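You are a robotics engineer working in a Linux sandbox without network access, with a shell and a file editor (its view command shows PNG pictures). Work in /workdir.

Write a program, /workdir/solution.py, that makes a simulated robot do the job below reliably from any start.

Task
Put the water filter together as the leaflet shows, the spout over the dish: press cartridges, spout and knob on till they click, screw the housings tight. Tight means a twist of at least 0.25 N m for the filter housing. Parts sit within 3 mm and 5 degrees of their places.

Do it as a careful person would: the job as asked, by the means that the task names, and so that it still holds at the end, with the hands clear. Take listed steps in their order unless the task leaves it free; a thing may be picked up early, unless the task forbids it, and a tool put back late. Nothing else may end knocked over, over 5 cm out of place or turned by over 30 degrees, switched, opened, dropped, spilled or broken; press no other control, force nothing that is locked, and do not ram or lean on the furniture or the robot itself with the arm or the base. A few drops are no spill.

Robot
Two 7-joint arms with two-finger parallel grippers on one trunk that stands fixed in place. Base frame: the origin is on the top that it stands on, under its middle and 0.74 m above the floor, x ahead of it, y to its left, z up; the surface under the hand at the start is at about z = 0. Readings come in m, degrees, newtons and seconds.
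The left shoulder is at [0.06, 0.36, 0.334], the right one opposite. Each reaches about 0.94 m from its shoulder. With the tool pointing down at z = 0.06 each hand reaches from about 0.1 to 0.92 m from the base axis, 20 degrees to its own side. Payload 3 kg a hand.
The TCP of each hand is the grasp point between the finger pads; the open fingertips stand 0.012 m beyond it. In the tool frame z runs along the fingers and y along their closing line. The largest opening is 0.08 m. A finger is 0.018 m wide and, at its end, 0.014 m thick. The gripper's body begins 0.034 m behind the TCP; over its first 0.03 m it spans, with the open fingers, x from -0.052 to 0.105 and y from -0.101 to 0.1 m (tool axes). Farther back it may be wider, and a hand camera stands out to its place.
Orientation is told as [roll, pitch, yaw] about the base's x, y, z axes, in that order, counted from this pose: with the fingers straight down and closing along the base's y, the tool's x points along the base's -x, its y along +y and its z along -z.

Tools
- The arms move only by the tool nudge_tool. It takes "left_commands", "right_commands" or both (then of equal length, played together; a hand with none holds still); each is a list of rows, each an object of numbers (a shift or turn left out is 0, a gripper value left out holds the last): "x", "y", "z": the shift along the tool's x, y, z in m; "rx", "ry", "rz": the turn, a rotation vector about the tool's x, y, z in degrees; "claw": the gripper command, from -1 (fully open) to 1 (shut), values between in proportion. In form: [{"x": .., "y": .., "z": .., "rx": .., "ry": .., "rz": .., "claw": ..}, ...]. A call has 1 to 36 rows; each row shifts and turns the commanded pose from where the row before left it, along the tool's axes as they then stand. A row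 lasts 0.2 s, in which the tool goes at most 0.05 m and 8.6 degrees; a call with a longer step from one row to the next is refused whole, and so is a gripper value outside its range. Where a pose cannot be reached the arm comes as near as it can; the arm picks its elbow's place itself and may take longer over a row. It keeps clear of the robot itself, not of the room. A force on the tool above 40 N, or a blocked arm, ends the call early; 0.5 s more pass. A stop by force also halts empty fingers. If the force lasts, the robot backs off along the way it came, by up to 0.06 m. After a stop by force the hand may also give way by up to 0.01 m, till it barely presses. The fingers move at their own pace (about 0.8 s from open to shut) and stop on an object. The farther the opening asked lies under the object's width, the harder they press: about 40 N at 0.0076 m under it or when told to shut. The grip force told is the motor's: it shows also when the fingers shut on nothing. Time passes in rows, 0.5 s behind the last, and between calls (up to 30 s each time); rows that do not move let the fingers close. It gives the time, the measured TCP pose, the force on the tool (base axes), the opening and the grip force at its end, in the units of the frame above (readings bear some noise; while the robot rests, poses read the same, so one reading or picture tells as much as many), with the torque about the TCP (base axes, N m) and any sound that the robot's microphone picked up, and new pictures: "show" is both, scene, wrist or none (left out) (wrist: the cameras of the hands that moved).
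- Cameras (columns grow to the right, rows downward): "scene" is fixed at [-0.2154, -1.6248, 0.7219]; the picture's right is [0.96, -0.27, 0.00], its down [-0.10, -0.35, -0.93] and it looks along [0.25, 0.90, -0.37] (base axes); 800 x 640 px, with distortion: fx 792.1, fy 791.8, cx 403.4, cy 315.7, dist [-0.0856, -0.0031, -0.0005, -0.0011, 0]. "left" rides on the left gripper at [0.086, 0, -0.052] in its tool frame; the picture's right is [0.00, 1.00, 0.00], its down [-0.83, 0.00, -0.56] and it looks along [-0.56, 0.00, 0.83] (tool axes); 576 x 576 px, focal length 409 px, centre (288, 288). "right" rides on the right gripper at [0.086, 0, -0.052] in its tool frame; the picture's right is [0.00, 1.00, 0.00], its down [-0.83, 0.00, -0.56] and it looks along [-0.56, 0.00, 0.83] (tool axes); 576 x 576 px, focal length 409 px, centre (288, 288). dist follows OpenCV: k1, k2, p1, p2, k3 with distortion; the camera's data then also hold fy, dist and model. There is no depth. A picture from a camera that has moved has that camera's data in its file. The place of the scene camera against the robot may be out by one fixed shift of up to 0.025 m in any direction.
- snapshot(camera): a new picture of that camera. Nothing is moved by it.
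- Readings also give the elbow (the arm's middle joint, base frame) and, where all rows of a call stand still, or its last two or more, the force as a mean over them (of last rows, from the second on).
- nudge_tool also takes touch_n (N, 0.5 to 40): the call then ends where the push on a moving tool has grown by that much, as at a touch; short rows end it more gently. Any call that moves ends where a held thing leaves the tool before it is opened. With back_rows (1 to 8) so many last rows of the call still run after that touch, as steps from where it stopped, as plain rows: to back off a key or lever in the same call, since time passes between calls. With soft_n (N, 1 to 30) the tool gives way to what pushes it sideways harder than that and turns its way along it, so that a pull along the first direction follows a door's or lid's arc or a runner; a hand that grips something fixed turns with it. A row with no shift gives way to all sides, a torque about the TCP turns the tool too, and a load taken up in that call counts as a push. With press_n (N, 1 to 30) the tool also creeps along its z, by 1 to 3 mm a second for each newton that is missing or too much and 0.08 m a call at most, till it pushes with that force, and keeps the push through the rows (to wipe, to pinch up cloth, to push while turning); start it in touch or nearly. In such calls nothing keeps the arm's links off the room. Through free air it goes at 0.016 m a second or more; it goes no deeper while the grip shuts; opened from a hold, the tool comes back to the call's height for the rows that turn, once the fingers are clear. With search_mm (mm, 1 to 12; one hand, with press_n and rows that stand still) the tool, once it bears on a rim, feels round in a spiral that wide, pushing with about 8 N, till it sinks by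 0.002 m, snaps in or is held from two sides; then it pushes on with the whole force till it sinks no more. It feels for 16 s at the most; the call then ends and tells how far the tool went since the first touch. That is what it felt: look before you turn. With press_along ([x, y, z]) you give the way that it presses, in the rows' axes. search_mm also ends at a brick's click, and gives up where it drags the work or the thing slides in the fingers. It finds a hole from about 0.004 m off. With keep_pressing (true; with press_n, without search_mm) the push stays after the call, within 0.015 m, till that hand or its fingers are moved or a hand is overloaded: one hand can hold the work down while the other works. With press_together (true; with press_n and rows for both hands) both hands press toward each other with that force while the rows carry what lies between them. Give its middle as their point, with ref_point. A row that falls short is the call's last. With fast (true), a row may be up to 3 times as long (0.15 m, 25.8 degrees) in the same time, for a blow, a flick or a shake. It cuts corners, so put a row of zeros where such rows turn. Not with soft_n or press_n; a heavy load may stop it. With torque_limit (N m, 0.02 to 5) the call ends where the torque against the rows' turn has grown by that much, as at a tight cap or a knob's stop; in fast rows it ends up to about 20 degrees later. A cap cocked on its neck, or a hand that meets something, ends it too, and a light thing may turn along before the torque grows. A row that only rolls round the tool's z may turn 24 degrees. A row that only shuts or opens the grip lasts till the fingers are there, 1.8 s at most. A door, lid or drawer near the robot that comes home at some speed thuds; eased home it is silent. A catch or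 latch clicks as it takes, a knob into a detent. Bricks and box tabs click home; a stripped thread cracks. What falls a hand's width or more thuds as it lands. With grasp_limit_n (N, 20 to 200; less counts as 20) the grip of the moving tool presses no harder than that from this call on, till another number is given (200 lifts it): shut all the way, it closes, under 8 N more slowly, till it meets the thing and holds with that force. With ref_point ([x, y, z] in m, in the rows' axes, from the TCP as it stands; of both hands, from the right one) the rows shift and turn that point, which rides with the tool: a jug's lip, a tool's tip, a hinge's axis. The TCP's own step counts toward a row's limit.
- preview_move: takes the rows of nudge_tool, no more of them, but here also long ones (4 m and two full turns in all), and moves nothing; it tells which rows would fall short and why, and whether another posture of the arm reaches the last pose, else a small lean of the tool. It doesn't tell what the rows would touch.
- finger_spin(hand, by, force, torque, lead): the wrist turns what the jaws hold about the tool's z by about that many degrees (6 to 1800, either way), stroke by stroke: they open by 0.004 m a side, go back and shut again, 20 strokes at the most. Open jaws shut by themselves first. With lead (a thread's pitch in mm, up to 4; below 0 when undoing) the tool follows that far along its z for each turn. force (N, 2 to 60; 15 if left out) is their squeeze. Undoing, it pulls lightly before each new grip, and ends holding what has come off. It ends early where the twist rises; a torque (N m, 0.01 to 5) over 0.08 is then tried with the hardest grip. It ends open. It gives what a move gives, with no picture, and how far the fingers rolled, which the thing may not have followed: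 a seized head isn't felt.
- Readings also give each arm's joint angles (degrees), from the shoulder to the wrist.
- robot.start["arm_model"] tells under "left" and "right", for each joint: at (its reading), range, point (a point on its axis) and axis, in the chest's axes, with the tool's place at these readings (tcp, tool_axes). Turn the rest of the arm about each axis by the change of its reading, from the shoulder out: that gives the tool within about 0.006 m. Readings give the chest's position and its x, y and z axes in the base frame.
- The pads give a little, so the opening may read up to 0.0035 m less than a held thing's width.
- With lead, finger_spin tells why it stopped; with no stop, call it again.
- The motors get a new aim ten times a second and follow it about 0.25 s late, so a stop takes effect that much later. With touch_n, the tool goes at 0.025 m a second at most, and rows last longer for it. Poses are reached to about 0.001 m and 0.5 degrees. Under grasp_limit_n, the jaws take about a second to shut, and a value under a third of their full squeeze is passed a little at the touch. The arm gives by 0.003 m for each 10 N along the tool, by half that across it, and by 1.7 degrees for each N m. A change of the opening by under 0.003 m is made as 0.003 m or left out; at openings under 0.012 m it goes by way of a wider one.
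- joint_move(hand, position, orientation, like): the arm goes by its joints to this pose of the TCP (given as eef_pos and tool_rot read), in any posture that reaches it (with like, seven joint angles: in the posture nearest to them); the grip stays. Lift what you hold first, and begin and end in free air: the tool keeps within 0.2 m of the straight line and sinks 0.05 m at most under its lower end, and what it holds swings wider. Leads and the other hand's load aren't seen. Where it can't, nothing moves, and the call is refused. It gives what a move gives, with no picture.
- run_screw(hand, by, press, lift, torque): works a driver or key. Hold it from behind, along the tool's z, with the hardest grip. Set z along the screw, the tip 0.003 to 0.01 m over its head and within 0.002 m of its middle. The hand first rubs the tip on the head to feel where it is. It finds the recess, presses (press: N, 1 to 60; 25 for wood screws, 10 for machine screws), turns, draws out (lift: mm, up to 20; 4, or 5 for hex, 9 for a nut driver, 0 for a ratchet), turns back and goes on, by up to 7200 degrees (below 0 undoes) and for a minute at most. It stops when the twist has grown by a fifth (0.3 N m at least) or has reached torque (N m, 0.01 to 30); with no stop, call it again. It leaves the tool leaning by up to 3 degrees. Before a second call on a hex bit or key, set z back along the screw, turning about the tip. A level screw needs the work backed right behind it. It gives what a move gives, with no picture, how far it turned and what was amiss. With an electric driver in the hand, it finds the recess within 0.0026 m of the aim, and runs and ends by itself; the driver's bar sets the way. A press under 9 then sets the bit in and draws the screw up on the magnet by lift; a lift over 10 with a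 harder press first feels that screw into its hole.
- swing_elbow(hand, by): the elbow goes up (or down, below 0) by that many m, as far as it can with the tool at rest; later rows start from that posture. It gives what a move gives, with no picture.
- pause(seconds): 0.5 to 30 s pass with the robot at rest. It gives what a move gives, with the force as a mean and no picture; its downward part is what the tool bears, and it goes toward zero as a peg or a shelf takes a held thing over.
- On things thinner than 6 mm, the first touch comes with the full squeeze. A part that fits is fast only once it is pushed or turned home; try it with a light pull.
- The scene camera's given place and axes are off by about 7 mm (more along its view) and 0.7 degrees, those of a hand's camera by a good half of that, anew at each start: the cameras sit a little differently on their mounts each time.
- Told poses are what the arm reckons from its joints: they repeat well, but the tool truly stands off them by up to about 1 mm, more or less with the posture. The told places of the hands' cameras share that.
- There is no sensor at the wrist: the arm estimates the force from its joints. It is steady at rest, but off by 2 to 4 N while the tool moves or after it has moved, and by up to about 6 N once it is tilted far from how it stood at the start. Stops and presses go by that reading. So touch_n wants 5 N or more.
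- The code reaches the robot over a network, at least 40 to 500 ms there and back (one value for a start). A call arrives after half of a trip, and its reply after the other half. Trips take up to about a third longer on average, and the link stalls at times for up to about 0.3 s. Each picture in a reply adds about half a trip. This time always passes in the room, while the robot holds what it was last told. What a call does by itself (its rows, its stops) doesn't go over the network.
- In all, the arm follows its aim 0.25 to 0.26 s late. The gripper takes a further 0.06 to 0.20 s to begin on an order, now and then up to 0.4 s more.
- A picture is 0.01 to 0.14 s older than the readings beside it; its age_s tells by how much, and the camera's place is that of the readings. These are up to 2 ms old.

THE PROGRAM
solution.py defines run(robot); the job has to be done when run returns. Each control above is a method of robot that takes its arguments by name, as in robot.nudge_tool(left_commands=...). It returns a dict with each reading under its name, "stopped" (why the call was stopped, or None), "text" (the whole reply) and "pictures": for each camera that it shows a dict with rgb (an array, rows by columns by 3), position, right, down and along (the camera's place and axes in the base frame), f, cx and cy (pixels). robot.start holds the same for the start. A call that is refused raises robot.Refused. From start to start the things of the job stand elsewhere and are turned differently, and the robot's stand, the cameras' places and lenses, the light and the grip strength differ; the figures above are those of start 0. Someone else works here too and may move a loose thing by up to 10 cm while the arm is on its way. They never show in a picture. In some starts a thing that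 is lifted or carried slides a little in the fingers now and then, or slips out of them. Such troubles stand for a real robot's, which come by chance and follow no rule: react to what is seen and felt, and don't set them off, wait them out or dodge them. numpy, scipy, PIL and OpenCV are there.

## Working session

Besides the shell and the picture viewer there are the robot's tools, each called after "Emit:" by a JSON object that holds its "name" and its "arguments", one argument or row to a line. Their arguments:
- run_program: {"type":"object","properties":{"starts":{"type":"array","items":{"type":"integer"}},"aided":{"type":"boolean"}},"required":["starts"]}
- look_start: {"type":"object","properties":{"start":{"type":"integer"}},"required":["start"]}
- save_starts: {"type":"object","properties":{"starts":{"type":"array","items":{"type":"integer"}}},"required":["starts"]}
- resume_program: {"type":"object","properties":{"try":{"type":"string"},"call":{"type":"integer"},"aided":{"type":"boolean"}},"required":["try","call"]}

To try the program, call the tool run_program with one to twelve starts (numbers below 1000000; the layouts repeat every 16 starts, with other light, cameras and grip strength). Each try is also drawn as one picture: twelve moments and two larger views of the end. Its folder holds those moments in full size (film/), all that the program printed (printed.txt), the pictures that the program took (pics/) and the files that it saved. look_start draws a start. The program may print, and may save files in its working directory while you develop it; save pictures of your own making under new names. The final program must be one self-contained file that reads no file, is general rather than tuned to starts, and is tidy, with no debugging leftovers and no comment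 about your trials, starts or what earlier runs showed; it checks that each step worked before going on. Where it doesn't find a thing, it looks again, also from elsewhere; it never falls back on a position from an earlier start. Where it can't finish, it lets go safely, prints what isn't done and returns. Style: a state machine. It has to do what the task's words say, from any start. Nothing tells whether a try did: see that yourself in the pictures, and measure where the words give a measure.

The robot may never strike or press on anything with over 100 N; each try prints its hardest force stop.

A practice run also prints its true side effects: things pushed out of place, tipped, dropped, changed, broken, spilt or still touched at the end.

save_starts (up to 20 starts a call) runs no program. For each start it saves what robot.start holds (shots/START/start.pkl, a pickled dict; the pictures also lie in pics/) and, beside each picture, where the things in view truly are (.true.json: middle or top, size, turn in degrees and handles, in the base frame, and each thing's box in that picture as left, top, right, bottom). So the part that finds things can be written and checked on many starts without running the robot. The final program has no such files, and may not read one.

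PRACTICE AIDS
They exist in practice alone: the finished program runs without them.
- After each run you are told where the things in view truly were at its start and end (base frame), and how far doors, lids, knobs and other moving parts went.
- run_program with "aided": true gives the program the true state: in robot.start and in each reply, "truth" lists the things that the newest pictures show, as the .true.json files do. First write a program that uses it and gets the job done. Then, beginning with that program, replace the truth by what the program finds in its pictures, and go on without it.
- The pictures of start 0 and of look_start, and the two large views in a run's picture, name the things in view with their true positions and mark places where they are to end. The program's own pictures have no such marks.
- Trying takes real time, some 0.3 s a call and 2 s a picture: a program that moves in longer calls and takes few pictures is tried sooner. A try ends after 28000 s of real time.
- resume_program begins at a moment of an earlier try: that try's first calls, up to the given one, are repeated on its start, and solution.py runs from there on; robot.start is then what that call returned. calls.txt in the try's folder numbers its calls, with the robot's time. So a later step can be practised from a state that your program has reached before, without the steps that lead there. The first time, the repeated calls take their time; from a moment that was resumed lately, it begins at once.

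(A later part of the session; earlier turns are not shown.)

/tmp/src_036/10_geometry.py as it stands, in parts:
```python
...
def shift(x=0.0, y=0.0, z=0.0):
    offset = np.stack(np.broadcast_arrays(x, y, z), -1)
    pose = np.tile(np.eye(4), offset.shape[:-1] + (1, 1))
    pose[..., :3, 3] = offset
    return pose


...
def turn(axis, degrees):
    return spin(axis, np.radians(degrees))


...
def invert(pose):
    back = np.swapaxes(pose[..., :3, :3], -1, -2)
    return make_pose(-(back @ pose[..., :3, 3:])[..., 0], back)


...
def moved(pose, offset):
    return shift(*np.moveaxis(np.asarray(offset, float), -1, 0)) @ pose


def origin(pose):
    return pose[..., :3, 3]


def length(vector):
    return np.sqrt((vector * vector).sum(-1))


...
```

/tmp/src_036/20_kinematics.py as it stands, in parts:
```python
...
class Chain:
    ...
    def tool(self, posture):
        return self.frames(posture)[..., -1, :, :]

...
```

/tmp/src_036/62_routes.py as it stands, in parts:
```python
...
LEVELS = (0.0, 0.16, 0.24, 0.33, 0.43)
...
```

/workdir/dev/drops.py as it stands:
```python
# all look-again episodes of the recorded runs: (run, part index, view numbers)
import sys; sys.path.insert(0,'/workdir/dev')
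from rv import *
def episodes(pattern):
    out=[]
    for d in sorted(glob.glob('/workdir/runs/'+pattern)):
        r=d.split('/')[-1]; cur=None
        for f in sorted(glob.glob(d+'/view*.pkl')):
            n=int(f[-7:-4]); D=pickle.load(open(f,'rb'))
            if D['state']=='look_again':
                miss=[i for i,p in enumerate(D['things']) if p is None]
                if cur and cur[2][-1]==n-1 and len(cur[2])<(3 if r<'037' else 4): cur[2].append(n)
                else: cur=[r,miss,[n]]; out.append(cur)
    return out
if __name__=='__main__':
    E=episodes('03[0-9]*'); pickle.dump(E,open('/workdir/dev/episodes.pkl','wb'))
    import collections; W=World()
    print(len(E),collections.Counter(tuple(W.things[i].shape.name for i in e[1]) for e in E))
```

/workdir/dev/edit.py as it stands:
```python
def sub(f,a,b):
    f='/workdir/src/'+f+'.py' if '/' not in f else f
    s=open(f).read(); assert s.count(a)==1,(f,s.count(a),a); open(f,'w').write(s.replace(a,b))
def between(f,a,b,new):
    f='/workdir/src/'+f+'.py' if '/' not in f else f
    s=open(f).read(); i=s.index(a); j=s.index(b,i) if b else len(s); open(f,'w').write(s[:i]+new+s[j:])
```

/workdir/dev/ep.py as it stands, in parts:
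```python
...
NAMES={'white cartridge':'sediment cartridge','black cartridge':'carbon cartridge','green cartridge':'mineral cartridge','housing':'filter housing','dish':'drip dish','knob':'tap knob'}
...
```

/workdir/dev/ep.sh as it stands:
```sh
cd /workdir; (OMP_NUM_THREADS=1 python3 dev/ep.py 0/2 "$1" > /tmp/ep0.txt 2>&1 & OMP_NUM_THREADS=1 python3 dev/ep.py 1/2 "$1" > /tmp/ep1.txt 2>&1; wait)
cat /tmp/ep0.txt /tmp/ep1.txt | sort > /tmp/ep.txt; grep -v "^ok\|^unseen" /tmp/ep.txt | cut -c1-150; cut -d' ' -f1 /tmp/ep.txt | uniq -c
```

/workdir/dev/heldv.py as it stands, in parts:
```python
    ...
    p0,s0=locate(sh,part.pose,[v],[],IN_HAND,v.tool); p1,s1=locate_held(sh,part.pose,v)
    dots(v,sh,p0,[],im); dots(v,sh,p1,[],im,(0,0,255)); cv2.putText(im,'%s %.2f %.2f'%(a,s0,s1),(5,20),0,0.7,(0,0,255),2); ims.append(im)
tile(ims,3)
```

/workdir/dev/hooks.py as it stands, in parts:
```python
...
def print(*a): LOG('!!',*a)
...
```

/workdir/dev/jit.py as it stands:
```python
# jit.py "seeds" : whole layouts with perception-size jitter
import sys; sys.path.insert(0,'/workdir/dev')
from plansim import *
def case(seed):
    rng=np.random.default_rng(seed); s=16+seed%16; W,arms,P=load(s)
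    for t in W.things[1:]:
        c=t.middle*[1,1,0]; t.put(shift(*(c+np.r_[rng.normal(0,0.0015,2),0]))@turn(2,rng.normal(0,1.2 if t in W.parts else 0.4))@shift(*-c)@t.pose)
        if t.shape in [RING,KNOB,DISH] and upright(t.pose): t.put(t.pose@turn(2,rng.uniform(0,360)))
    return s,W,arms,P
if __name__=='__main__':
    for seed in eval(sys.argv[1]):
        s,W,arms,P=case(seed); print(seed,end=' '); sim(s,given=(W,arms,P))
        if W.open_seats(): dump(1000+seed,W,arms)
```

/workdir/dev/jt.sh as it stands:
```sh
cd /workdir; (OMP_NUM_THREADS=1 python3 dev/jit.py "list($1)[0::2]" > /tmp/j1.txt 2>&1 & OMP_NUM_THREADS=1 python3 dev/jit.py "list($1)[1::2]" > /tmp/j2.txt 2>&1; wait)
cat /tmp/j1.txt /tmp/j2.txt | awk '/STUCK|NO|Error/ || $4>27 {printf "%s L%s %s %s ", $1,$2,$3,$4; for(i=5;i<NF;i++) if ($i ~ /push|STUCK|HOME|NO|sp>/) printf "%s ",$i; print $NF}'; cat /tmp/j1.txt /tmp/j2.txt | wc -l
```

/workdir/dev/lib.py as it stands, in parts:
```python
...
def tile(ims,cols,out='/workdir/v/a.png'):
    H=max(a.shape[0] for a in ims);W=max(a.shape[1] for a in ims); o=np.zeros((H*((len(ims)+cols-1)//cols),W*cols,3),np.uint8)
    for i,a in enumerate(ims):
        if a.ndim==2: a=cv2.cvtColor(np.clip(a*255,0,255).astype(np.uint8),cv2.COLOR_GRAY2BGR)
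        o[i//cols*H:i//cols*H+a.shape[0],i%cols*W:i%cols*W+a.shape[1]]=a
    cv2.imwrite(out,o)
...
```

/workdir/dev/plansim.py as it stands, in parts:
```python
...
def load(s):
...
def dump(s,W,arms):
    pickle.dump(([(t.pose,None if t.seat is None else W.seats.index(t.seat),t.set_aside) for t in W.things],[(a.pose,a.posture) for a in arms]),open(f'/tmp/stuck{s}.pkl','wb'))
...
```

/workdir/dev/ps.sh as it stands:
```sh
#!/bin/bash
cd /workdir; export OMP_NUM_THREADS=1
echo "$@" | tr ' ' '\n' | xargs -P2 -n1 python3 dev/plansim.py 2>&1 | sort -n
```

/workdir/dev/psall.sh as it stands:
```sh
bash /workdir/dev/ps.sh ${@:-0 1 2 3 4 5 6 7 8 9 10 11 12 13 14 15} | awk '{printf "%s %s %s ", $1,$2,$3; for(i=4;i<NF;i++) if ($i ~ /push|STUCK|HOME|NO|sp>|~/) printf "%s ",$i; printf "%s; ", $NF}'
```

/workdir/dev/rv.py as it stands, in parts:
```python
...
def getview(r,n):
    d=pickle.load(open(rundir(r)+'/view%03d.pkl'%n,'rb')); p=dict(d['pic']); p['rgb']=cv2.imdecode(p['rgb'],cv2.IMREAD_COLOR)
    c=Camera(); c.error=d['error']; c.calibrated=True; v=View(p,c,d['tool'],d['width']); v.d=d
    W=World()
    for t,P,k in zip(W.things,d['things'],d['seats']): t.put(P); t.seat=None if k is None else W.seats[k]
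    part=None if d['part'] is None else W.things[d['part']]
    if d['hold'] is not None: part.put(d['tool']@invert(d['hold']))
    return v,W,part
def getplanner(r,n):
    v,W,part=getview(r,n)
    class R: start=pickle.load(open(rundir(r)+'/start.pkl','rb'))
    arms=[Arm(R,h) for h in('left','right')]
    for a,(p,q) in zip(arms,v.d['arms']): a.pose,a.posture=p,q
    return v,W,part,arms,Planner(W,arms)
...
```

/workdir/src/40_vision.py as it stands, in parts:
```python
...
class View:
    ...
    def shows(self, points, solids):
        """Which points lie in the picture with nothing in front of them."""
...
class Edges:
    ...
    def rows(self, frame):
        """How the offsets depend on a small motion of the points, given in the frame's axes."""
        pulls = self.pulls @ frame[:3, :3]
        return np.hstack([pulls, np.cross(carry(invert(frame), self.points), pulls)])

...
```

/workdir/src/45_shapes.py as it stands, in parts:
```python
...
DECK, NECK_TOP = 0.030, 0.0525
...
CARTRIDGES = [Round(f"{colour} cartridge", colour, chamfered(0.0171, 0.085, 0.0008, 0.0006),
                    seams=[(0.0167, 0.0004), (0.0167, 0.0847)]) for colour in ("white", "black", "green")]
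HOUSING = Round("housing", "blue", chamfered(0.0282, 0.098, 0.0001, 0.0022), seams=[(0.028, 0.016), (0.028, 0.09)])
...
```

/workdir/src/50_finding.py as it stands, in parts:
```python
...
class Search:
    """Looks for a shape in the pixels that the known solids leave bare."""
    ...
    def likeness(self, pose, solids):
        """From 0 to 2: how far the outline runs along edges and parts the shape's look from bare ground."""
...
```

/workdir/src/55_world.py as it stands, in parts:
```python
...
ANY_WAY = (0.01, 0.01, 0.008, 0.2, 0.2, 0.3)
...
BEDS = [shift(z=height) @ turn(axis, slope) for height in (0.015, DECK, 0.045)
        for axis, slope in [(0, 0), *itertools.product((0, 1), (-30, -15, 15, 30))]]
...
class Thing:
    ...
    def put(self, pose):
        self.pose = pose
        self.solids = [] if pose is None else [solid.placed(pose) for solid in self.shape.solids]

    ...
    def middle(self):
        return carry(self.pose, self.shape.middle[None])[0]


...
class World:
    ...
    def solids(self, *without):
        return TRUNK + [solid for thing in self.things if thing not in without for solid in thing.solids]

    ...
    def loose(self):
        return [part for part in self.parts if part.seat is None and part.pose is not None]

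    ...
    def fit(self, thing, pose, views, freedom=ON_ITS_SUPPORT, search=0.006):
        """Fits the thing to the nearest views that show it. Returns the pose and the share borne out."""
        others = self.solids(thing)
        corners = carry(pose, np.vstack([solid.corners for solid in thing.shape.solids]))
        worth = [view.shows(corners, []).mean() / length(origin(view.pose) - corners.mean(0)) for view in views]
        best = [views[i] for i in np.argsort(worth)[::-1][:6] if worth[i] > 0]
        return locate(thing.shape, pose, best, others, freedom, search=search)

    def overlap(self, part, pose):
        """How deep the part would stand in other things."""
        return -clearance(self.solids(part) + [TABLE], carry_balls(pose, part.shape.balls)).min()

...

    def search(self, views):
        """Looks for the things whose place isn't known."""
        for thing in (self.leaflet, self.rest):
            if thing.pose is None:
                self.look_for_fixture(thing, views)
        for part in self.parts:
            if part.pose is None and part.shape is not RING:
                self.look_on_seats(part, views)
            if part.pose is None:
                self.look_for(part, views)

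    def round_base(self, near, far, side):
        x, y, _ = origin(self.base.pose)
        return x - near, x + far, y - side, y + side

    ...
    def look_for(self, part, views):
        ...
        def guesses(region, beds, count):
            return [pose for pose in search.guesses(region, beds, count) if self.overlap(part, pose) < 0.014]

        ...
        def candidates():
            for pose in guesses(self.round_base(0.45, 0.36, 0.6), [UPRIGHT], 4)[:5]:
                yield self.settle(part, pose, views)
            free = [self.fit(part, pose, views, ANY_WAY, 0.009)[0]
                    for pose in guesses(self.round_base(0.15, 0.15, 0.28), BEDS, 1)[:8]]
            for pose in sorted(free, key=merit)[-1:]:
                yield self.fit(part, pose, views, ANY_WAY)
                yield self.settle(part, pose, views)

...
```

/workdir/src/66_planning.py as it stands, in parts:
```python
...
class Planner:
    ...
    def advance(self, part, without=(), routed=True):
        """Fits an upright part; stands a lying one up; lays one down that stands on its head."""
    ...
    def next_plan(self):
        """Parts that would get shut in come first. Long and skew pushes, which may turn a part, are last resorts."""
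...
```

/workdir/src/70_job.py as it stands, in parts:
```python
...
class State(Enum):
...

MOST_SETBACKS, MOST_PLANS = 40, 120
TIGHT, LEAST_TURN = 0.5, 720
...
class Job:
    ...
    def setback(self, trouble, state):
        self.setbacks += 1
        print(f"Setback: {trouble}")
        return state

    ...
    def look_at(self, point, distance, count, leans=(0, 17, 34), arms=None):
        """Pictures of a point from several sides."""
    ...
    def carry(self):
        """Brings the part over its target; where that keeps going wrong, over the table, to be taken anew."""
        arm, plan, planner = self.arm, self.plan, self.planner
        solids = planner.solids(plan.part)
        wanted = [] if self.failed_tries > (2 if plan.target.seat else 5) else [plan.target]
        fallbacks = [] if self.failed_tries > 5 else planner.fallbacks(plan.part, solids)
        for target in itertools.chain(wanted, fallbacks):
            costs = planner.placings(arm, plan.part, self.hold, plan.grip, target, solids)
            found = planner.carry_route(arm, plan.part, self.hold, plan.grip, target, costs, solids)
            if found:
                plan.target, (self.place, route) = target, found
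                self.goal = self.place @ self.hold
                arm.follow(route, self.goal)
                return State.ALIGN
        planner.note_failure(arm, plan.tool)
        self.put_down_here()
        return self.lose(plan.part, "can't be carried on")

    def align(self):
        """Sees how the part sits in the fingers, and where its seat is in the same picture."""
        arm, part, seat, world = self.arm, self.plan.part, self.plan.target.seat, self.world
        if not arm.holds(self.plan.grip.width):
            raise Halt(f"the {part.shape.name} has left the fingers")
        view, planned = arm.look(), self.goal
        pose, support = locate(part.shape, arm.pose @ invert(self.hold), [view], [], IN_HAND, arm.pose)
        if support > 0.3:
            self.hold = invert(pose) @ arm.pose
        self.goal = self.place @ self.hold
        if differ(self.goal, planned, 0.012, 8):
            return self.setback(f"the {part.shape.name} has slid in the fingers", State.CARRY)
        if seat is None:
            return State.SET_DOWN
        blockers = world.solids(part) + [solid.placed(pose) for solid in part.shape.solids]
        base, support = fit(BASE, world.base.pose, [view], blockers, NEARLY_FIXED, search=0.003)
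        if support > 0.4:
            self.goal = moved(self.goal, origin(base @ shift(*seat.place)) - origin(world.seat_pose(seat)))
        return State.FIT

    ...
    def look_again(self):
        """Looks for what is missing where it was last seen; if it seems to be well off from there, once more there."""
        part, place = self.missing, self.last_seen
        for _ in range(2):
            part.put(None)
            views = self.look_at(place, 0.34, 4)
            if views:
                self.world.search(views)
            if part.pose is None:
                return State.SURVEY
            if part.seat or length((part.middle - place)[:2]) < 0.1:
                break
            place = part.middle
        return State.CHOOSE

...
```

```bash
cd /workdir; sed -i "s/episodes('03\[0-9\]\*')/episodes('0[34][0-9]_*')/" dev/drops.py; python3 dev/drops.py; cat > dev/others.py <<'E'
# others.py k/m : how well the other loose parts are borne out in look-again views
import sys; sys.path.insert(0,'/workdir/dev')
from ep import *
E=pickle.load(open('/workdir/dev/episodes.pkl','rb')); k,m=map(int,sys.argv[1].split('/')); rows=[]
for r,miss,ns in [e for e in E if e[0]>='035'][k::m]:
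    V=[getview(r,n) for n in ns]; W=V[0][1]; views=[v[0] for v in V]
    for th in W.loose():
        name=NAMES.get(th.shape.name,th.shape.name)
        T=[np.array(x['centre']) for v in views for x in (v.d['truth'] or []) if x['name']==name]
        err=min([length(c-th.middle) for c in T],default=9)
        pts=carry(th.pose,th.shape.balls[:,:3]); sol=W.solids(th)
        seen=[v.shows(pts,sol).mean() for v in views]
        if max(seen)==0: continue
        t=time.time(); sup=W.fit(th,th.pose,views)[1]
        rows.append((r,ns[0],th.shape.name,err,seen,sup,time.time()-t,[length(origin(v.pose)-th.middle) for v in views]))
pickle.dump(rows,open('/tmp/others%d.pkl'%k,'wb'))
E
(OMP_NUM_THREADS=1 python3 dev/others.py 0/2 & OMP_NUM_THREADS=1 python3 dev/others.py 1/2; wait); cat > /tmp/o.py <<'E'
import pickle,numpy as np,collections
R=sum((pickle.load(open('/tmp/others%d.pkl'%k,'rb')) for k in (0,1)),[])
print(len(R),'time',np.mean([r[6] for r in R]))
for need in (1,2,3):
    S=[r for r in R if sum(s>0.9 for s in r[4])>=need]
    for th in (0.2,0.25,0.3):
        print(need,th,len(S),'false',collections.Counter(r[2] for r in S if r[5]<th and r[3]<0.008),'true',sum(r[5]<th and r[3]>=0.008 for r in S),'missed',sum(r[5]>=th and r[3]>=0.012 for r in S))
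for r in R:
    if r[3]>=0.012 and sum(s>0.9 for s in r[4])>=1 or r[5]<0.25 and sum(s>0.9 for s in r[4])>=2: print(r[0],r[1],r[2],'%.0f'%(r[3]*1000),np.round(r[4],1),'%.2f'%r[5])
E
python3 /tmp/o.py
```

```text
345 Counter({('housing',): 109, ('white cartridge',): 49, ('green cartridge',): 45, ('dish',): 39, ('spout',): 36, ('black cartridge',): 34, ('seal ring',): 28, ('knob',): 5})
700 time 0.04444718871797834
1 0.2 539 false Counter({'white cartridge': 5}) true 20 missed 28
1 0.25 539 false Counter({'white cartridge': 7}) true 20 missed 28
1 0.3 539 false Counter({'white cartridge': 8}) true 20 missed 28
2 0.2 366 false Counter({'white cartridge': 4}) true 19 missed 25
2 0.25 366 false Counter({'white cartridge': 6}) true 19 missed 25
2 0.3 366 false Counter({'white cartridge': 7}) true 19 missed 25
3 0.2 234 false Counter({'white cartridge': 1}) true 17 missed 17
3 0.25 234 false Counter({'white cartridge': 2}) true 17 missed 17
3 0.3 234 false Counter({'white cartridge': 3}) true 17 missed 17
035_start81 37 housing 19 [1. 1. 1.] 0.15
036_start105 60 housing 13 [1.  1.  0.8] 0.52
036_start105 68 housing 13 [1. 1. 1.] 0.41
036_start105 68 housing 16 [1. 1. 1.] 0.41
036_start105 88 housing 13 [0.5 0.8 1. ] 0.32
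036_start105 110 housing 43 [1. 1. 1.] 0.08
036_start105 131 housing 43 [0.5 1.  0. ] 0.01
036_start105 131 housing 166 [1. 1. 1.] 0.06
036_start105 191 knob 9000 [1. 1. 1.] 0.86
036_start105 201 knob 9000 [1. 1. 1.] 0.81
036_start105 201 spout 9000 [1.  0.8 1. ] 0.44
036_start105 209 knob 9000 [0.4 1.  1. ] 0.92
036_start105 217 knob 9000 [1. 1. 1.] 0.86
036_start105 217 spout 9000 [1. 1. 1.] 0.44
036_start105 225 knob 9000 [1. 1. 0.] 0.82
036_start105 225 spout 9000 [1. 1. 1.] 0.36
036_start109 59 housing 154 [1. 1. 1.] 0.00
036_start109 87 housing 77 [1. 1. 1.] 0.01
036_start96 29 dish 54 [1. 1. 1.] 0.06
036_start99 54 housing 17 [1. 1. 1.] 0.13
042_start158 62 housing 102 [1.  0.8 1.  1. ] 0.02
042_start158 74 housing 102 [1.  0.8 1.  1. ] 0.02
042_start158 86 housing 103 [1.  0.8 1.  1. ] 0.02
042_start158 98 white cartridge 4 [1.  0.7 0.5 1. ] 0.24
042_start158 110 white cartridge 4 [1. 1. 0. 1.] 0.17
036_start103 42 housing 41 [1.  1.  0.2] 0.10
036_start105 57 housing 13 [1. 1. 1.] 0.37
036_start105 57 housing 16 [1. 0. 1.] 0.16
036_start105 65 housing 13 [1.  1.  0.8] 0.41
036_start105 196 knob 9000 [1. 1. 1.] 0.85
036_start105 196 spout 9000 [1.  0.6 1. ] 0.39
036_start105 204 knob 9000 [1.  1.  0.3] 0.88
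036_start105 204 spout 9000 [1. 1. 1.] 0.39
036_start105 212 knob 9000 [1. 1. 1.] 0.88
036_start105 212 spout 9000 [1. 1. 1.] 0.51
036_start105 222 knob 9000 [1. 1. 1.] 0.85
036_start105 222 spout 9000 [1. 1. 1.] 0.49
036_start105 230 knob 9000 [1. 1. 1.] 0.82
036_start105 230 spout 9000 [1.  1.  0.9] 0.54
036_start109 23 seal ring 9000 [1.  0.6 0.5] 0.92
036_start109 23 seal ring 9000 [1.  0.3 0.3] 0.91
036_start109 23 housing 9000 [1. 1. 0.] 0.86
036_start109 23 knob 9000 [1. 1. 1.] 0.98
036_start109 54 housing 154 [1. 1. 1.] 0.00
036_start109 70 housing 162 [1. 1. 1.] 0.00
036_start99 51 housing 17 [1. 1. 1.] 0.18
042_start158 68 housing 102 [1. 1. 1. 1.] 0.02
042_start158 68 white cartridge 4 [0.  1.  1.  0.3] 0.17
042_start158 80 housing 102 [1.  1.  0.8 1. ] 0.02
042_start158 80 white cartridge 4 [0.  1.  1.  0.5] 0.15
042_start158 92 housing 103 [1.  1.  0.8 1. ] 0.02
042_start158 92 white cartridge 4 [0.  1.  1.  0.5] 0.16
042_start158 102 white cartridge 4 [1. 1. 1. 1.] 0.24
042_start161 56 housing 28 [1.  1.  0.2 1. ] 0.12
```

```bash
cd /workdir; cat > /tmp/e3.py <<'E'
import sys; sys.path.insert(0,'/workdir/dev')
from edit import *
sub('55_world','''    def search(self, views):
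''','''    def forget_moved(self, views):
        """Gives up the place of each loose part that should show in two of the views, but doesn't."""
        for part in self.loose():
            points, others = carry(part.pose, part.shape.balls[:, :3]), self.solids(part)
            in_view = sum(view.shows(points, others).mean() > 0.9 for view in views) > 1
            if in_view and self.fit(part, part.pose, views)[1] < 0.14:
                part.put(None)

    def search(self, views):
''')
sub('70_job','''        part, place = self.missing, self.last_seen
        for _ in range(2):
            part.put(None)
            views = self.look_at(place, 0.34, 4)
            if views:
                self.world.search(views)
            if part.pose is None:
                return State.SURVEY
''','''        part, place, world = self.missing, self.last_seen, self.world
        wanted = [part] + world.loose()
        for _ in range(2):
            part.put(None)
            views = self.look_at(place, 0.34, 4)
            if views:
                world.forget_moved(views)
                world.search(views)
            if any(other.pose is None for other in wanted):
                return State.SURVEY
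''')
E
python3 /tmp/e3.py; python3 dev/rv.py 042_start158 41 42 43 44 45 160; grep -v seatfit runs/042_start158/log.txt | grep -n "white" | cut -c1-140 | tail -40
```

```text
2:SURVEYED ['white', 'black', 'green'] missing [] base (410.9 -70.6 0.0) ['(1.1 -0.4 -2.9)', '(0.7 -3.3 0.8)']
33:PLAN 278s left white cartridge at [0.383 0.324 0.017] grip z69 tilt 48 -> up
38:   v32 fit white d(1.6 -0.2 -1.2) rot[ 0 -1  0] sup 1.00 truth-fit (-1.1 0.4 -0.6)
41:PLAN 332s right white cartridge at [0.389 0.309 0.042] grip z52 tilt 0 -> seat
52:PLAN 404s left white cartridge at [0.397 0.309 0.042] grip z52 tilt 0 -> seat
62:SURVEYED ['white', 'black', 'green'] missing [] base (410.9 -70.6 0.0) ['(1.1 -0.4 -2.9)', '(0.7 -3.3 0.8)']
215:!! Setback: there is no way to the white cartridge
218:SURVEYED ['white', 'black', 'green'] missing [] base (410.9 -70.6 0.0) ['(1.1 -0.4 -2.9)', '(0.7 -3.3 0.8)']
219:PLAN 1534s right white cartridge at [0.416 0.03  0.075] grip z52 tilt 0 -> seat
221:PLAN 1573s right white cartridge at [0.416 0.03  0.075] grip z52 tilt 0 -> seat
224:   v161 fit white d(1.4 -0.7 -4.6) rot[0 2 0] sup 0.24 truth-fit (-0.4 -2.2 -12.6)
236:!! Setback: the white cartridge doesn't click
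240:   v163 fit white d(1.0 1.0 -0.0) rot[0 1 0] sup 0.08 truth-fit (-0.8 -4.7 -2.7)
252:!! Setback: the white cartridge doesn't click
256:   v165 fit white d(1.4 -0.7 -0.0) rot[0 1 0] sup 0.09 truth-fit (-2.7 -2.7 -1.0)
267:!! Setback: the white cartridge doesn't click
271:   v167 fit white d(0.5 -0.2 -0.0) rot[0 0 0] sup 0.04 truth-fit (-4.1 -3.3 1.8)
274:!! Setback: the white cartridge isn't where it was put
276:   orient white -0.32
285:PLAN 1768s left white cartridge at [0.254 0.092 0.017] grip z69 tilt 48 -> up
288:   v177 fit white d(0.3 -0.6 0.6) rot[ 0 -1  0] sup 0.94 truth-fit (-0.8 0.5 -0.2)
291:PLAN 1822s left white cartridge at [0.25  0.089 0.042] grip z52 tilt 0 -> seat
294:   v180 fit white d(0.4 0.1 0.7) rot[0 0 0] sup 0.94 truth-fit (-0.5 1.1 -0.7)
```

View /workdir/v/a.png

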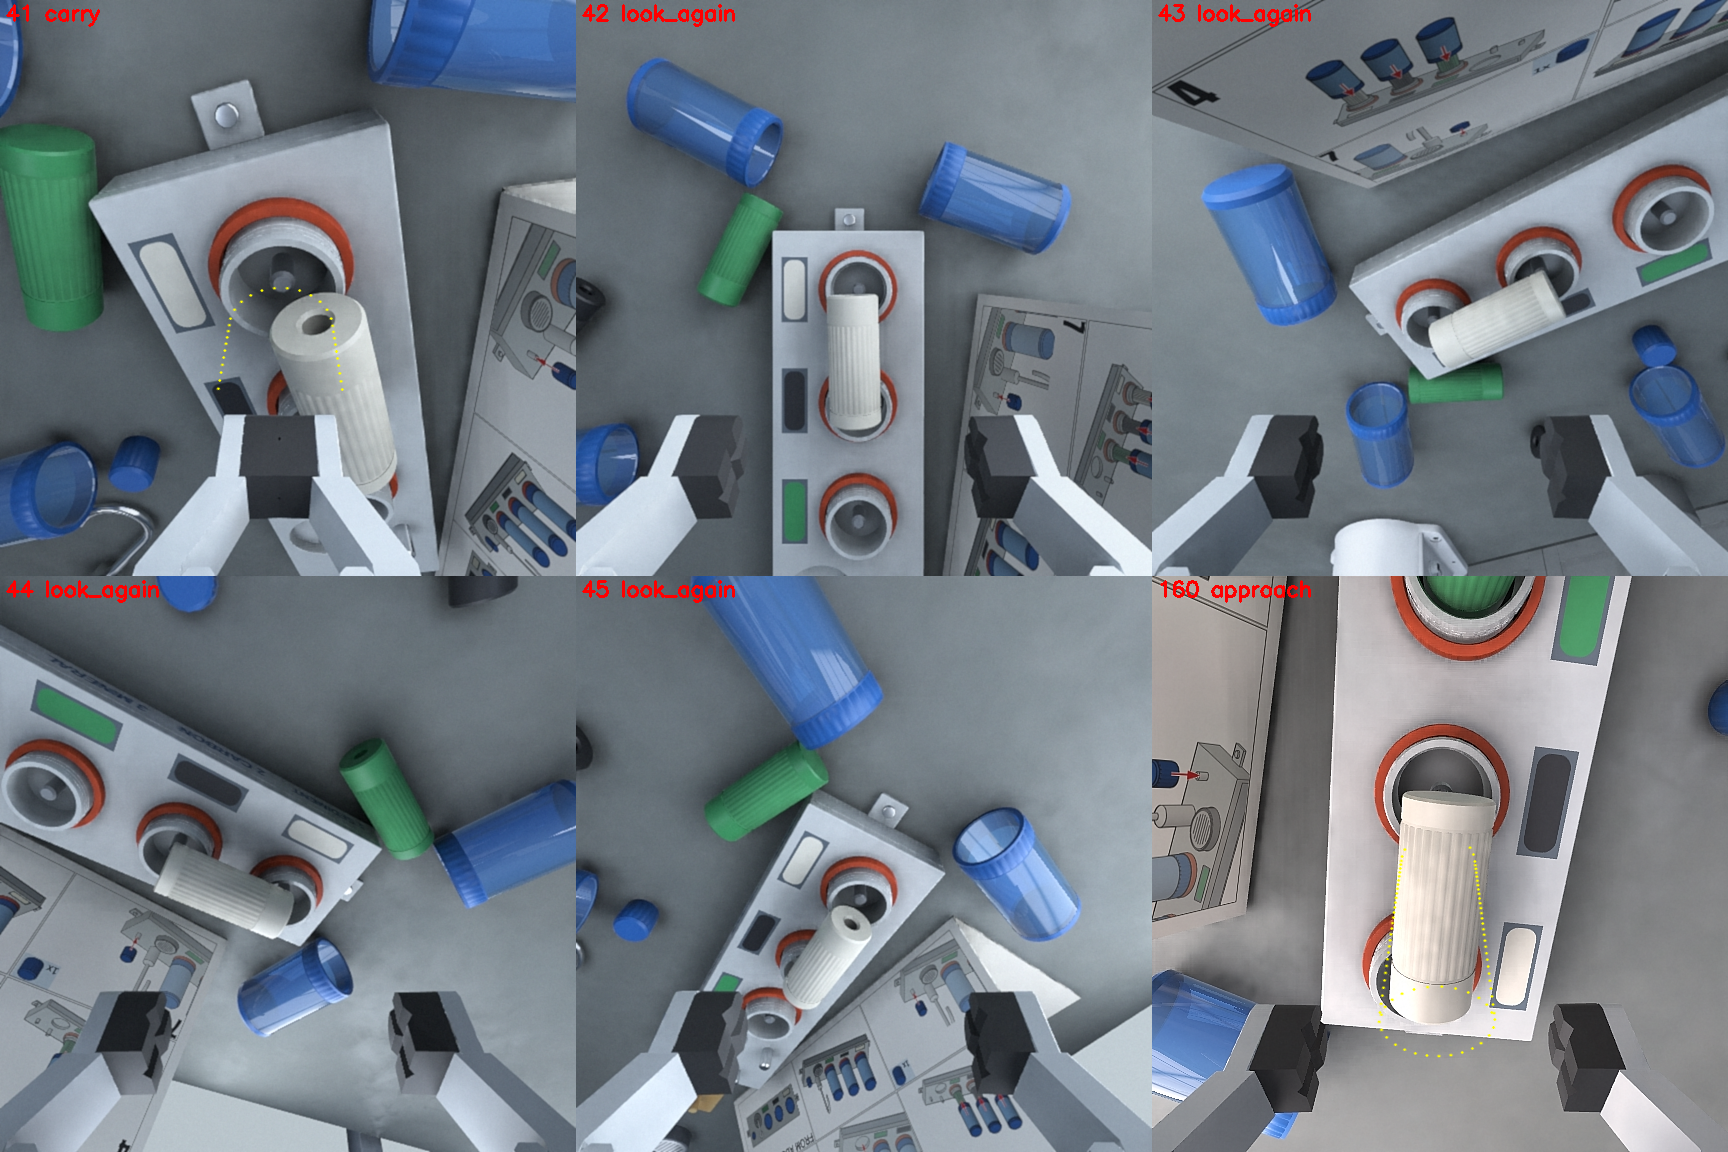

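```bash
cd /workdir; cat > /tmp/t158.py <<'E'
import sys; sys.path.insert(0,'/workdir/dev')
from rv import *
ns=range(int(sys.argv[1]),int(sys.argv[2]))
V=[getview('042_start158',n) for n in ns]; W=V[0][1]; views=[v[0] for v in V]
part=[p for p in W.parts if p.shape.name.startswith('white')][0]; part.put(None)
truth=np.array([0.415,0.024,0.069])
T=moved(turn(2,90)@part.shape.lying,truth-[0,0,0.017])
solids=W.solids(); search=Search(part.shape,views,solids,W.base.pose)
for P in (T,T@part.shape.flipped):
    p,s=W.fit(part,P,views,ANY_WAY); print('true',carry(p,part.shape.middle[None]).round(3),p[:3,2].round(2),s,search.likeness(p,solids),W.overlap(part,p))
for beds in (BEDS,[shift(z=NECK_TOP)]):
  G=search.guesses(W.round_base(0.15,0.15,0.28),beds,1)
  for g in G[:10]:
    p,s=W.fit(part,g,views,ANY_WAY,0.009)
    print(carry(g,part.shape.middle[None]).round(3),g[:3,2].round(2),'ov %.3f'%W.overlap(part,g),'->',carry(p,part.shape.middle[None]).round(3),p[:3,2].round(2),'%.2f %.2f'%(s,search.likeness(p,solids)))
  print()
tile([search.cues[i] for i in range(4)]+[search.grounds[i]/2 for i in range(4)],4)
E
python3 /tmp/t158.py 42 46
```

```text
true [[0.416 0.023 0.069]] [-0.02  1.    0.01] 0.85061187 1.1890019284018987 0.0012607160246243358
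true [[0.416 0.023 0.069]] [ 0.02 -1.   -0.01] 0.84887224 1.1454170323625397 0.0012680666795307736
[[0.423 0.012 0.067]] [0.5  0.   0.87] ov 0.012 -> [[0.422 0.013 0.068]] [ 0.49 -0.01  0.87] 0.15 0.13
[[0.417 0.029 0.071]] [0.   0.26 0.97] ov 0.008 -> [[0.417 0.03  0.072]] [-0.03  0.25  0.97] 0.24 0.39
[[0.417 0.016 0.082]] [0.   0.5  0.87] ov 0.010 -> [[0.416 0.015 0.08 ]] [-0.02  0.52  0.86] 0.28 0.20
[[0.417 0.016 0.067]] [0.   0.5  0.87] ov 0.022 -> [[0.417 0.014 0.068]] [0.03 0.55 0.83] 0.21 0.37
[[0.438 0.012 0.058]] [0. 0. 1.] ov 0.015 -> [[0.434 0.016 0.058]] [ 0.07 -0.1   0.99] 0.20 0.08
[[0.417 0.039 0.073]] [0. 0. 1.] ov 0.010 -> [[0.416 0.04  0.072]] [-0.03  0.03  1.  ] 0.23 0.23
[[0.434 0.015 0.056]] [0.26 0.   0.97] ov 0.016 -> [[0.432 0.016 0.057]] [ 0.28 -0.03  0.96] 0.17 0.14
[[0.414 0.02  0.056]] [0.   0.26 0.97] ov 0.016 -> [[0.414 0.021 0.057]] [0.01 0.24 0.97] 0.13 0.14
[[0.405 0.015 0.082]] [-0.5   0.    0.87] ov 0.009 -> [[0.406 0.016 0.084]] [-0.54 -0.01  0.84] 0.19 0.31
[[0.417 0.042 0.088]] [0. 0. 1.] ov 0.008 -> [[0.416 0.045 0.087]] [ 0.03 -0.1   0.99] 0.19 0.08

[[0.417 0.018 0.07 ]] [-0.  1.  0.] ov 0.000 -> [[0.416 0.023 0.069]] [-0.02  1.    0.01] 0.85 1.20
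[[0.423 0.039 0.095]] [0. 0. 1.] ov 0.000 -> [[0.424 0.038 0.093]] [0.01 0.04 1.  ] 0.18 0.12
```

View /workdir/v/a.png

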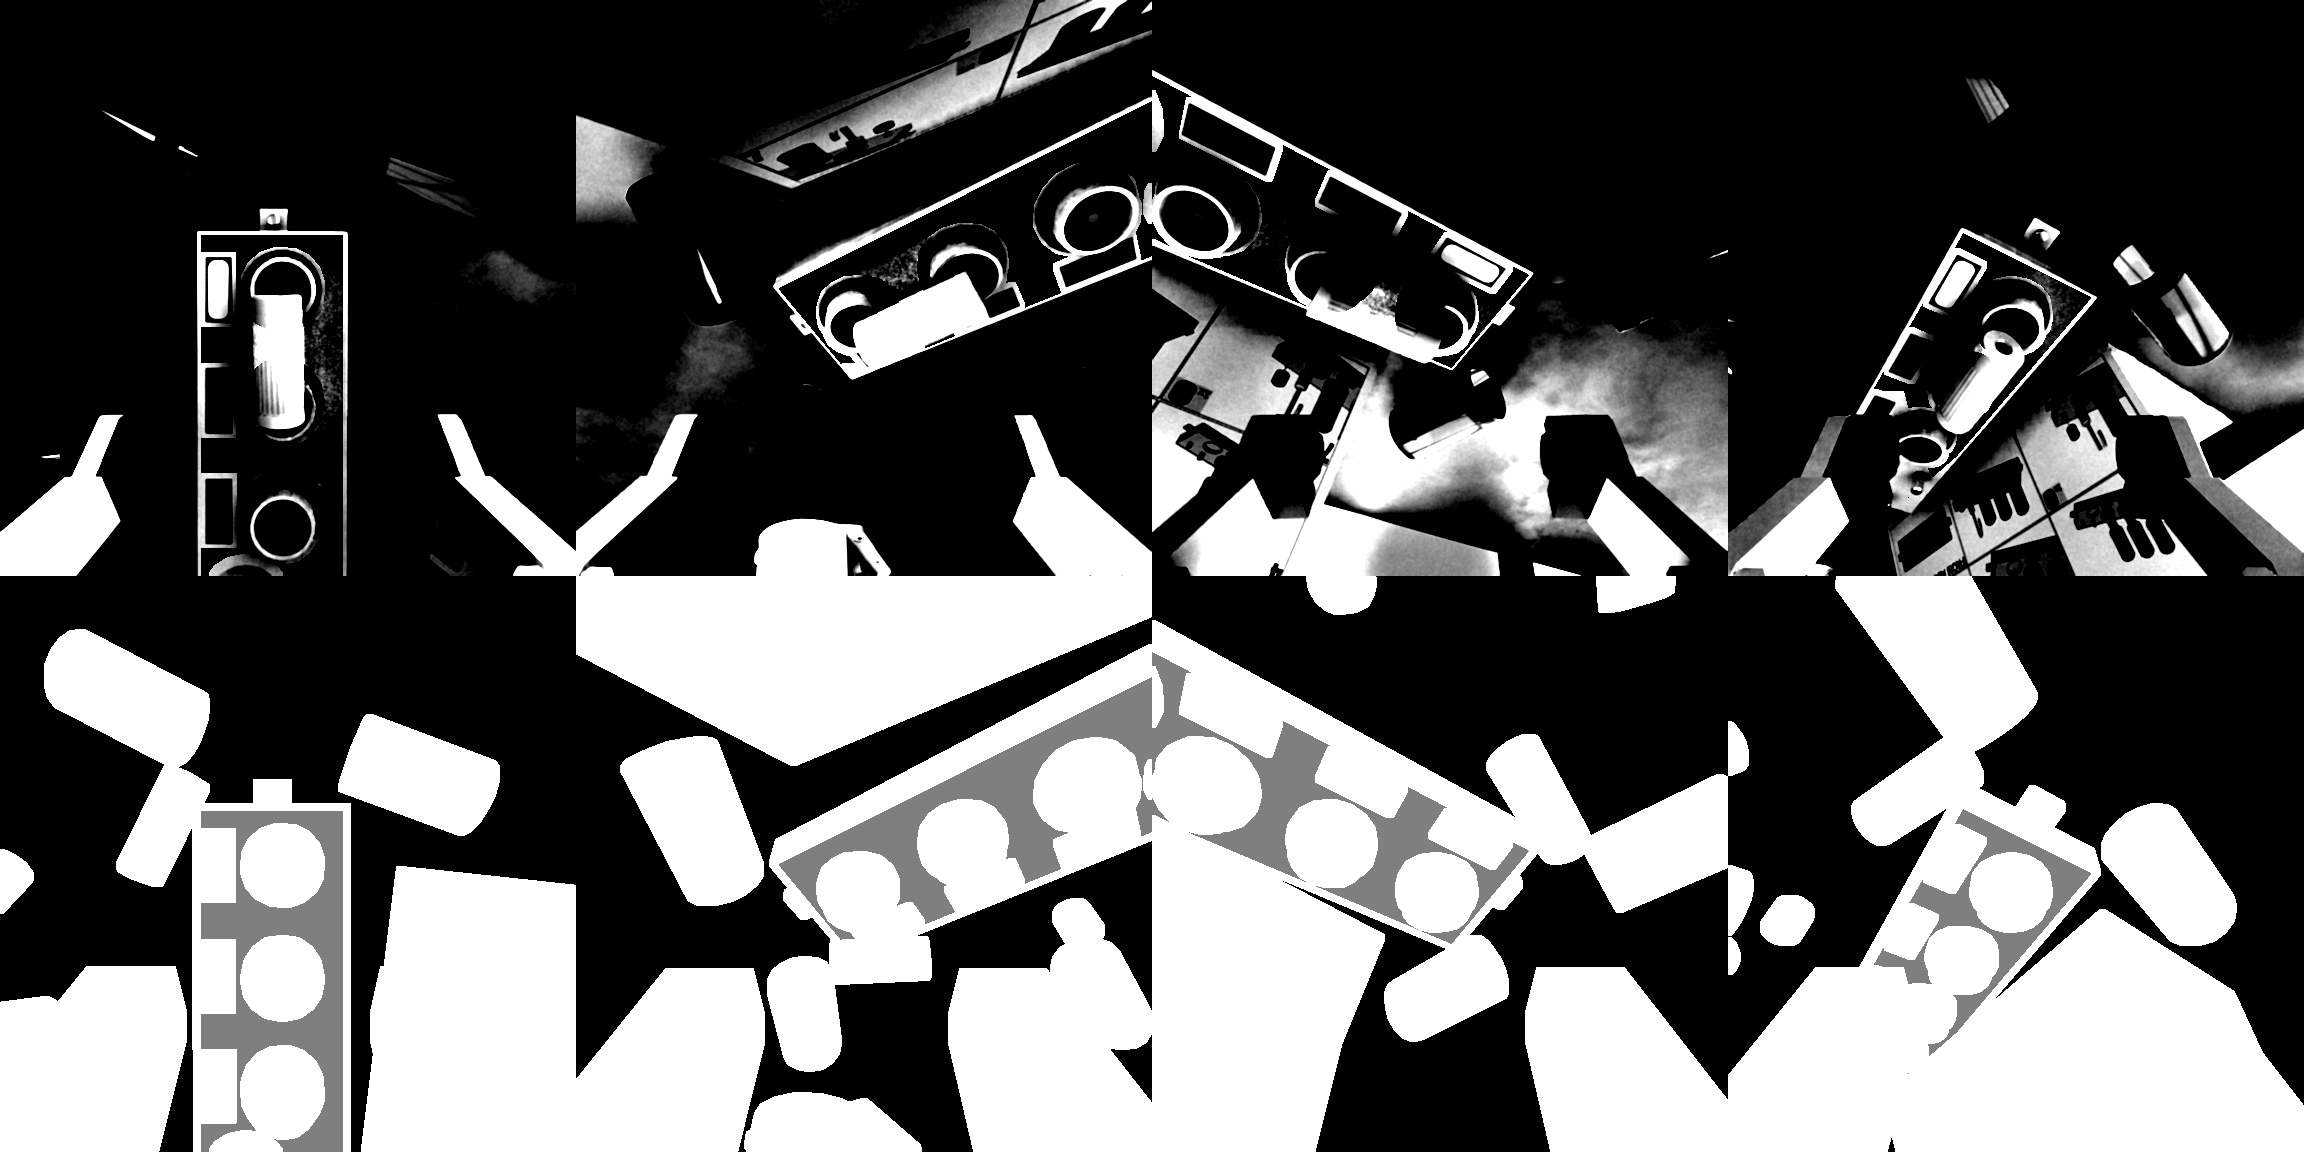

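```bash
cd /workdir; cat > /tmp/e4.py <<'E'
import sys; sys.path.insert(0,'/workdir/dev')
from edit import *
sub('55_world','''            free = [self.fit(part, pose, views, ANY_WAY, 0.009)[0]
                    for pose in guesses(self.round_base(0.15, 0.15, 0.28), BEDS, 1)[:8]]
''','''            region = self.round_base(0.15, 0.15, 0.28)
            starts = guesses(region, BEDS, 1)[:8] + guesses(region, [shift(z=NECK_TOP)], 1)
            free = [self.fit(part, pose, views, ANY_WAY, 0.009)[0] for pose in starts]
''')
sub('70_job','MOST_SETBACKS, MOST_PLANS = 40, 120','MOST_SETBACKS, MOST_PLANS, MOST_TRIES = 40, 120, 3')
sub('70_job','''        wanted = [] if self.failed_tries > (2 if plan.target.seat else 5) else [plan.target]
        fallbacks = [] if self.failed_tries > 5 else planner.fallbacks(plan.part, solids)
''','''        wanted = [plan.target] if self.failed_tries < MOST_TRIES * (1 if plan.target.seat else 2) else []
        fallbacks = planner.fallbacks(plan.part, solids) if self.failed_tries < 2 * MOST_TRIES else []
''')
sub('70_job','''            self.hold = invert(pose) @ arm.pose
        self.goal''','''            self.hold = invert(pose) @ arm.pose
        elif seat and part.set_aside < 2:
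            self.failed_tries = MOST_TRIES
            return self.setback(f"the {part.shape.name} isn't held as planned", State.CARRY)
        self.goal''')
E
python3 /tmp/e4.py; time bash dev/ep.sh '^04'
```

```text
NONE 042_start157 80 housing m 0.55 | 0 [([0.758, 0.483, 0.028], 90)] 1s
OFF 042_start157 121 housing m 0.59 | 8mm tilt 90 sup 0.43 ov 0 [([0.758, 0.483, 0.028], 90)] 7s
      1 NONE
      1 OFF
     61 ok
real	1m56.879s
user	3m12.337s
sys	0m1.423s
```

```bash
cd /workdir; grep 042_start158 /tmp/ep.txt | cut -c1-130 | head -5; cat > /tmp/t158b.py <<'E'
import sys; sys.path.insert(0,'/workdir/dev')
from rv import *
import time
for ns in (range(42,46),range(62,66)):
    V=[getview('042_start158',n) for n in ns]; views=[v[0] for v in V]
    v,W,part,arms,P=getplanner('042_start158',ns[-1])
    W.forget_moved(views); print('lost',[t.shape.name for t in W.things if t.pose is None]); W.search(views)
    print([(t.shape.name[:5],t.middle.round(3).tolist(),t.pose[2,2].round(1)) for t in W.loose() if t.shape is HOUSING or t.shape in CARTRIDGES])
    t=time.time(); p=P.next_plan(); print(type(p),time.time()-t)
    if p: print(p.arm.hand,p.part.shape.name)
    white=[p for p in W.parts if p.shape.name.startswith('white')][0]
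    p=P.advance(white); print(p and (p.arm.hand,p.tool.round(2)))
E
python3 /tmp/t158b.py; bash dev/psall.sh 2>&1 | tail -12
```

```text
ok 042_start158 102 housing m 1.51 | 1mm tilt 90 sup 0.85 ov 0 [([0.405, 0.178, 0.027], 90)] 1s
ok 042_start158 110 green cartridge m 1.56 | 1mm tilt 90 sup 0.76 ov 0 [([0.332, 0.145, 0.017], 90)] 0s
ok 042_start158 125 black cartridge m 1.39 | 1mm tilt 90 sup 0.76 ov 0 [([0.173, 0.038, 0.017], 90)] 6s
ok 042_start158 169 white cartridge m 1.49 | 0mm tilt 90 sup 0.94 ov -0 [([0.254, 0.092, 0.017], 90)] 1s
ok 042_start158 184 housing m 1.58 | 1mm tilt 90 sup 0.93 ov -0 [([0.532, 0.169, 0.028], 90)] 1s
lost ['white cartridge']
[('housi', [0.304, 0.195, 0.028], np.float64(0.0)), ('housi', [0.186, -0.069, 0.028], np.float64(-0.0)), ('housi', [0.521, 0.138, 0.028], np.float64(0.0)), ('white', [0.416, 0.023, 0.069], np.float64(-0.0)), ('black', [0.174, 0.038, 0.017], np.float64(-0.0)), ('green', [0.325, 0.1, 0.017], np.float64(-0.0))]
<class 'lib.Transfer'> 1.2445080280303955
left white cartridge
('left', array([[-0.02,  1.  , -0.02,  0.42],
       [ 0.74,  0.02,  0.68, -0.  ],
       [ 0.68, -0.  , -0.74,  0.07],
       [ 0.  ,  0.  ,  0.  ,  1.  ]]))
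lost ['housing', 'green cartridge']
[('housi', [0.404, 0.176, 0.028], np.float64(-0.0)), ('housi', [0.186, -0.069, 0.028], np.float64(-0.0)), ('housi', [0.521, 0.138, 0.028], np.float64(0.0)), ('white', [0.416, 0.027, 0.071], np.float64(0.9)), ('black', [0.174, 0.038, 0.017], np.float64(-0.0)), ('green', [0.324, 0.101, 0.017], np.float64(-0.0))]
<class 'lib.Transfer'> 8.974933385848999
right housing
None
0 33s/4 24 Rsp>aside Lkn!; 1 24s/3 21 Lsp~| Rkn!; 2 34s/7 23 Lbl>push51 Lgr>push211 Rkn!; 3 30s/4 23 Lsp>aside Lkn!; 4 36s/4 24 Rho~>aside Lsp^>push61 Lsp>aside Lkn!; 5 27s/7 23 Rgr>push51 Rkn!; 6 24s/4 21 Lsp>aside Lbl~| Lkn!; 7 32s/4 23 Lkn!; 8 55s/27 23 Lwh>push271 Rkn!; 9 26s/4 22 Rsp>aside Rkn!; 10 43s/12 25 Rwh^>push51 Lkn!; 11 90s/32 23 Lwh>push131 Lkn!; 12 24s/2 21 Rsp>aside Lkn!; 13 55s/22 24 Lwh~| HOME Lsp>aside Lkn!; 14 28s/4 21 Lkn!; 15 21s/2 22 Rsp>aside Rkn!; 
```

```bash
cd /workdir
cat dev/build.sh; timeout 560 bash dev/jt.sh "range(200,216)" 2>&1 | tail -20 | cut -c1-220
```

```text
#!/bin/bash
# build.sh [final | extra dev files...]
cd /workdir; python3 - "$@" <<'P'
import glob,sys
parts=[open(f).read().rstrip('\n')+'\n' for f in sorted(glob.glob('src/*.py'))]
if 'final' not in sys.argv: parts+=[open(f).read() for f in ['dev/hooks.py']+sys.argv[1:]]
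open('solution.py','w').write('\n\n'.join(parts))
P
python3 -m py_compile solution.py
16
```

```bash
cd /workdir; cat dev/jt.sh; tail -n 3 /tmp/jt*.txt | cut -c1-200; bash dev/build.sh; rm -rf keep/src_043; cp -r src keep/src_043
```

```text
cd /workdir; (OMP_NUM_THREADS=1 python3 dev/jit.py "list($1)[0::2]" > /tmp/j1.txt 2>&1 & OMP_NUM_THREADS=1 python3 dev/jit.py "list($1)[1::2]" > /tmp/j2.txt 2>&1; wait)
cat /tmp/j1.txt /tmp/j2.txt | awk '/STUCK|NO|Error/ || $4>27 {printf "%s L%s %s %s ", $1,$2,$3,$4; for(i=5;i<NF;i++) if ($i ~ /push|STUCK|HOME|NO|sp>/) printf "%s ",$i; print $NF}'; cat /tmp/j1.txt /tmp/j2.txt | wc -l
tail: cannot open '/tmp/jt*.txt' for reading: No such file or directory
```

Emit:
{"name": "run_program", "arguments": {
  "starts": [164],
  "aided": true
}}

```text
start 164: the program ran to its end; ended at 1779 s after 713 calls; force stops 2, the hardest at 40 N; side effects: none; picture: runs/043_start164/film.png
truly, at the start (base frame, m): seal ring middle [0.455, 0.068, 0.004], turned 106.0 degrees; seal ring middle [0.185, 0.001, 0.004], turned -14.0 degrees; seal ring middle [0.076, -0.098, 0.004], turned -83.0 degrees; drip dish middle [0.197, -0.262, 0.01], turned -144.0 degrees; sediment cartridge middle [0.055, 0.145, 0.017], turned 159.0 degrees; filter housing middle [0.509, 0.282, 0.028], turned -11.0 degrees; carbon cartridge middle [0.368, 0.273, 0.017], turned 86.0 degrees; filter housing middle [0.242, 0.378, 0.028], turned -42.0 degrees; mineral cartridge middle [0.215, 0.109, 0.017], turned -16.0 degrees; filter housing middle [0.254, 0.257, 0.028], turned 151.0 degrees; spout middle [0.071, -0.201, 0.009], turned -19.0 degrees; tap knob middle [0.259, -0.062, 0.013], turned 118.0 degrees; leaflet middle [0.621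, -0.026, 0.133], turned -88.0 degrees
truly, at the end (base frame, m): seal ring middle [0.368, 0.035, 0.034], turned 110.0 degrees; seal ring middle [0.368, -0.05, 0.034], turned -15.0 degrees; seal ring middle [0.368, 0.119, 0.034], turned -84.0 degrees; drip dish middle [0.338, -0.121, 0.032], turned -9.0 degrees; filter housing middle [0.368, 0.12, 0.087], turned 131.0 degrees; filter housing middle [0.368, -0.05, 0.087], turned -163.0 degrees; filter housing middle [0.368, 0.035, 0.087], turned -129.0 degrees; spout middle [0.371, -0.122, 0.105], turned -90.0 degrees; tap knob middle [0.38, -0.178, 0.043], turned -90.0 degrees
setbacks 5 open 0
```

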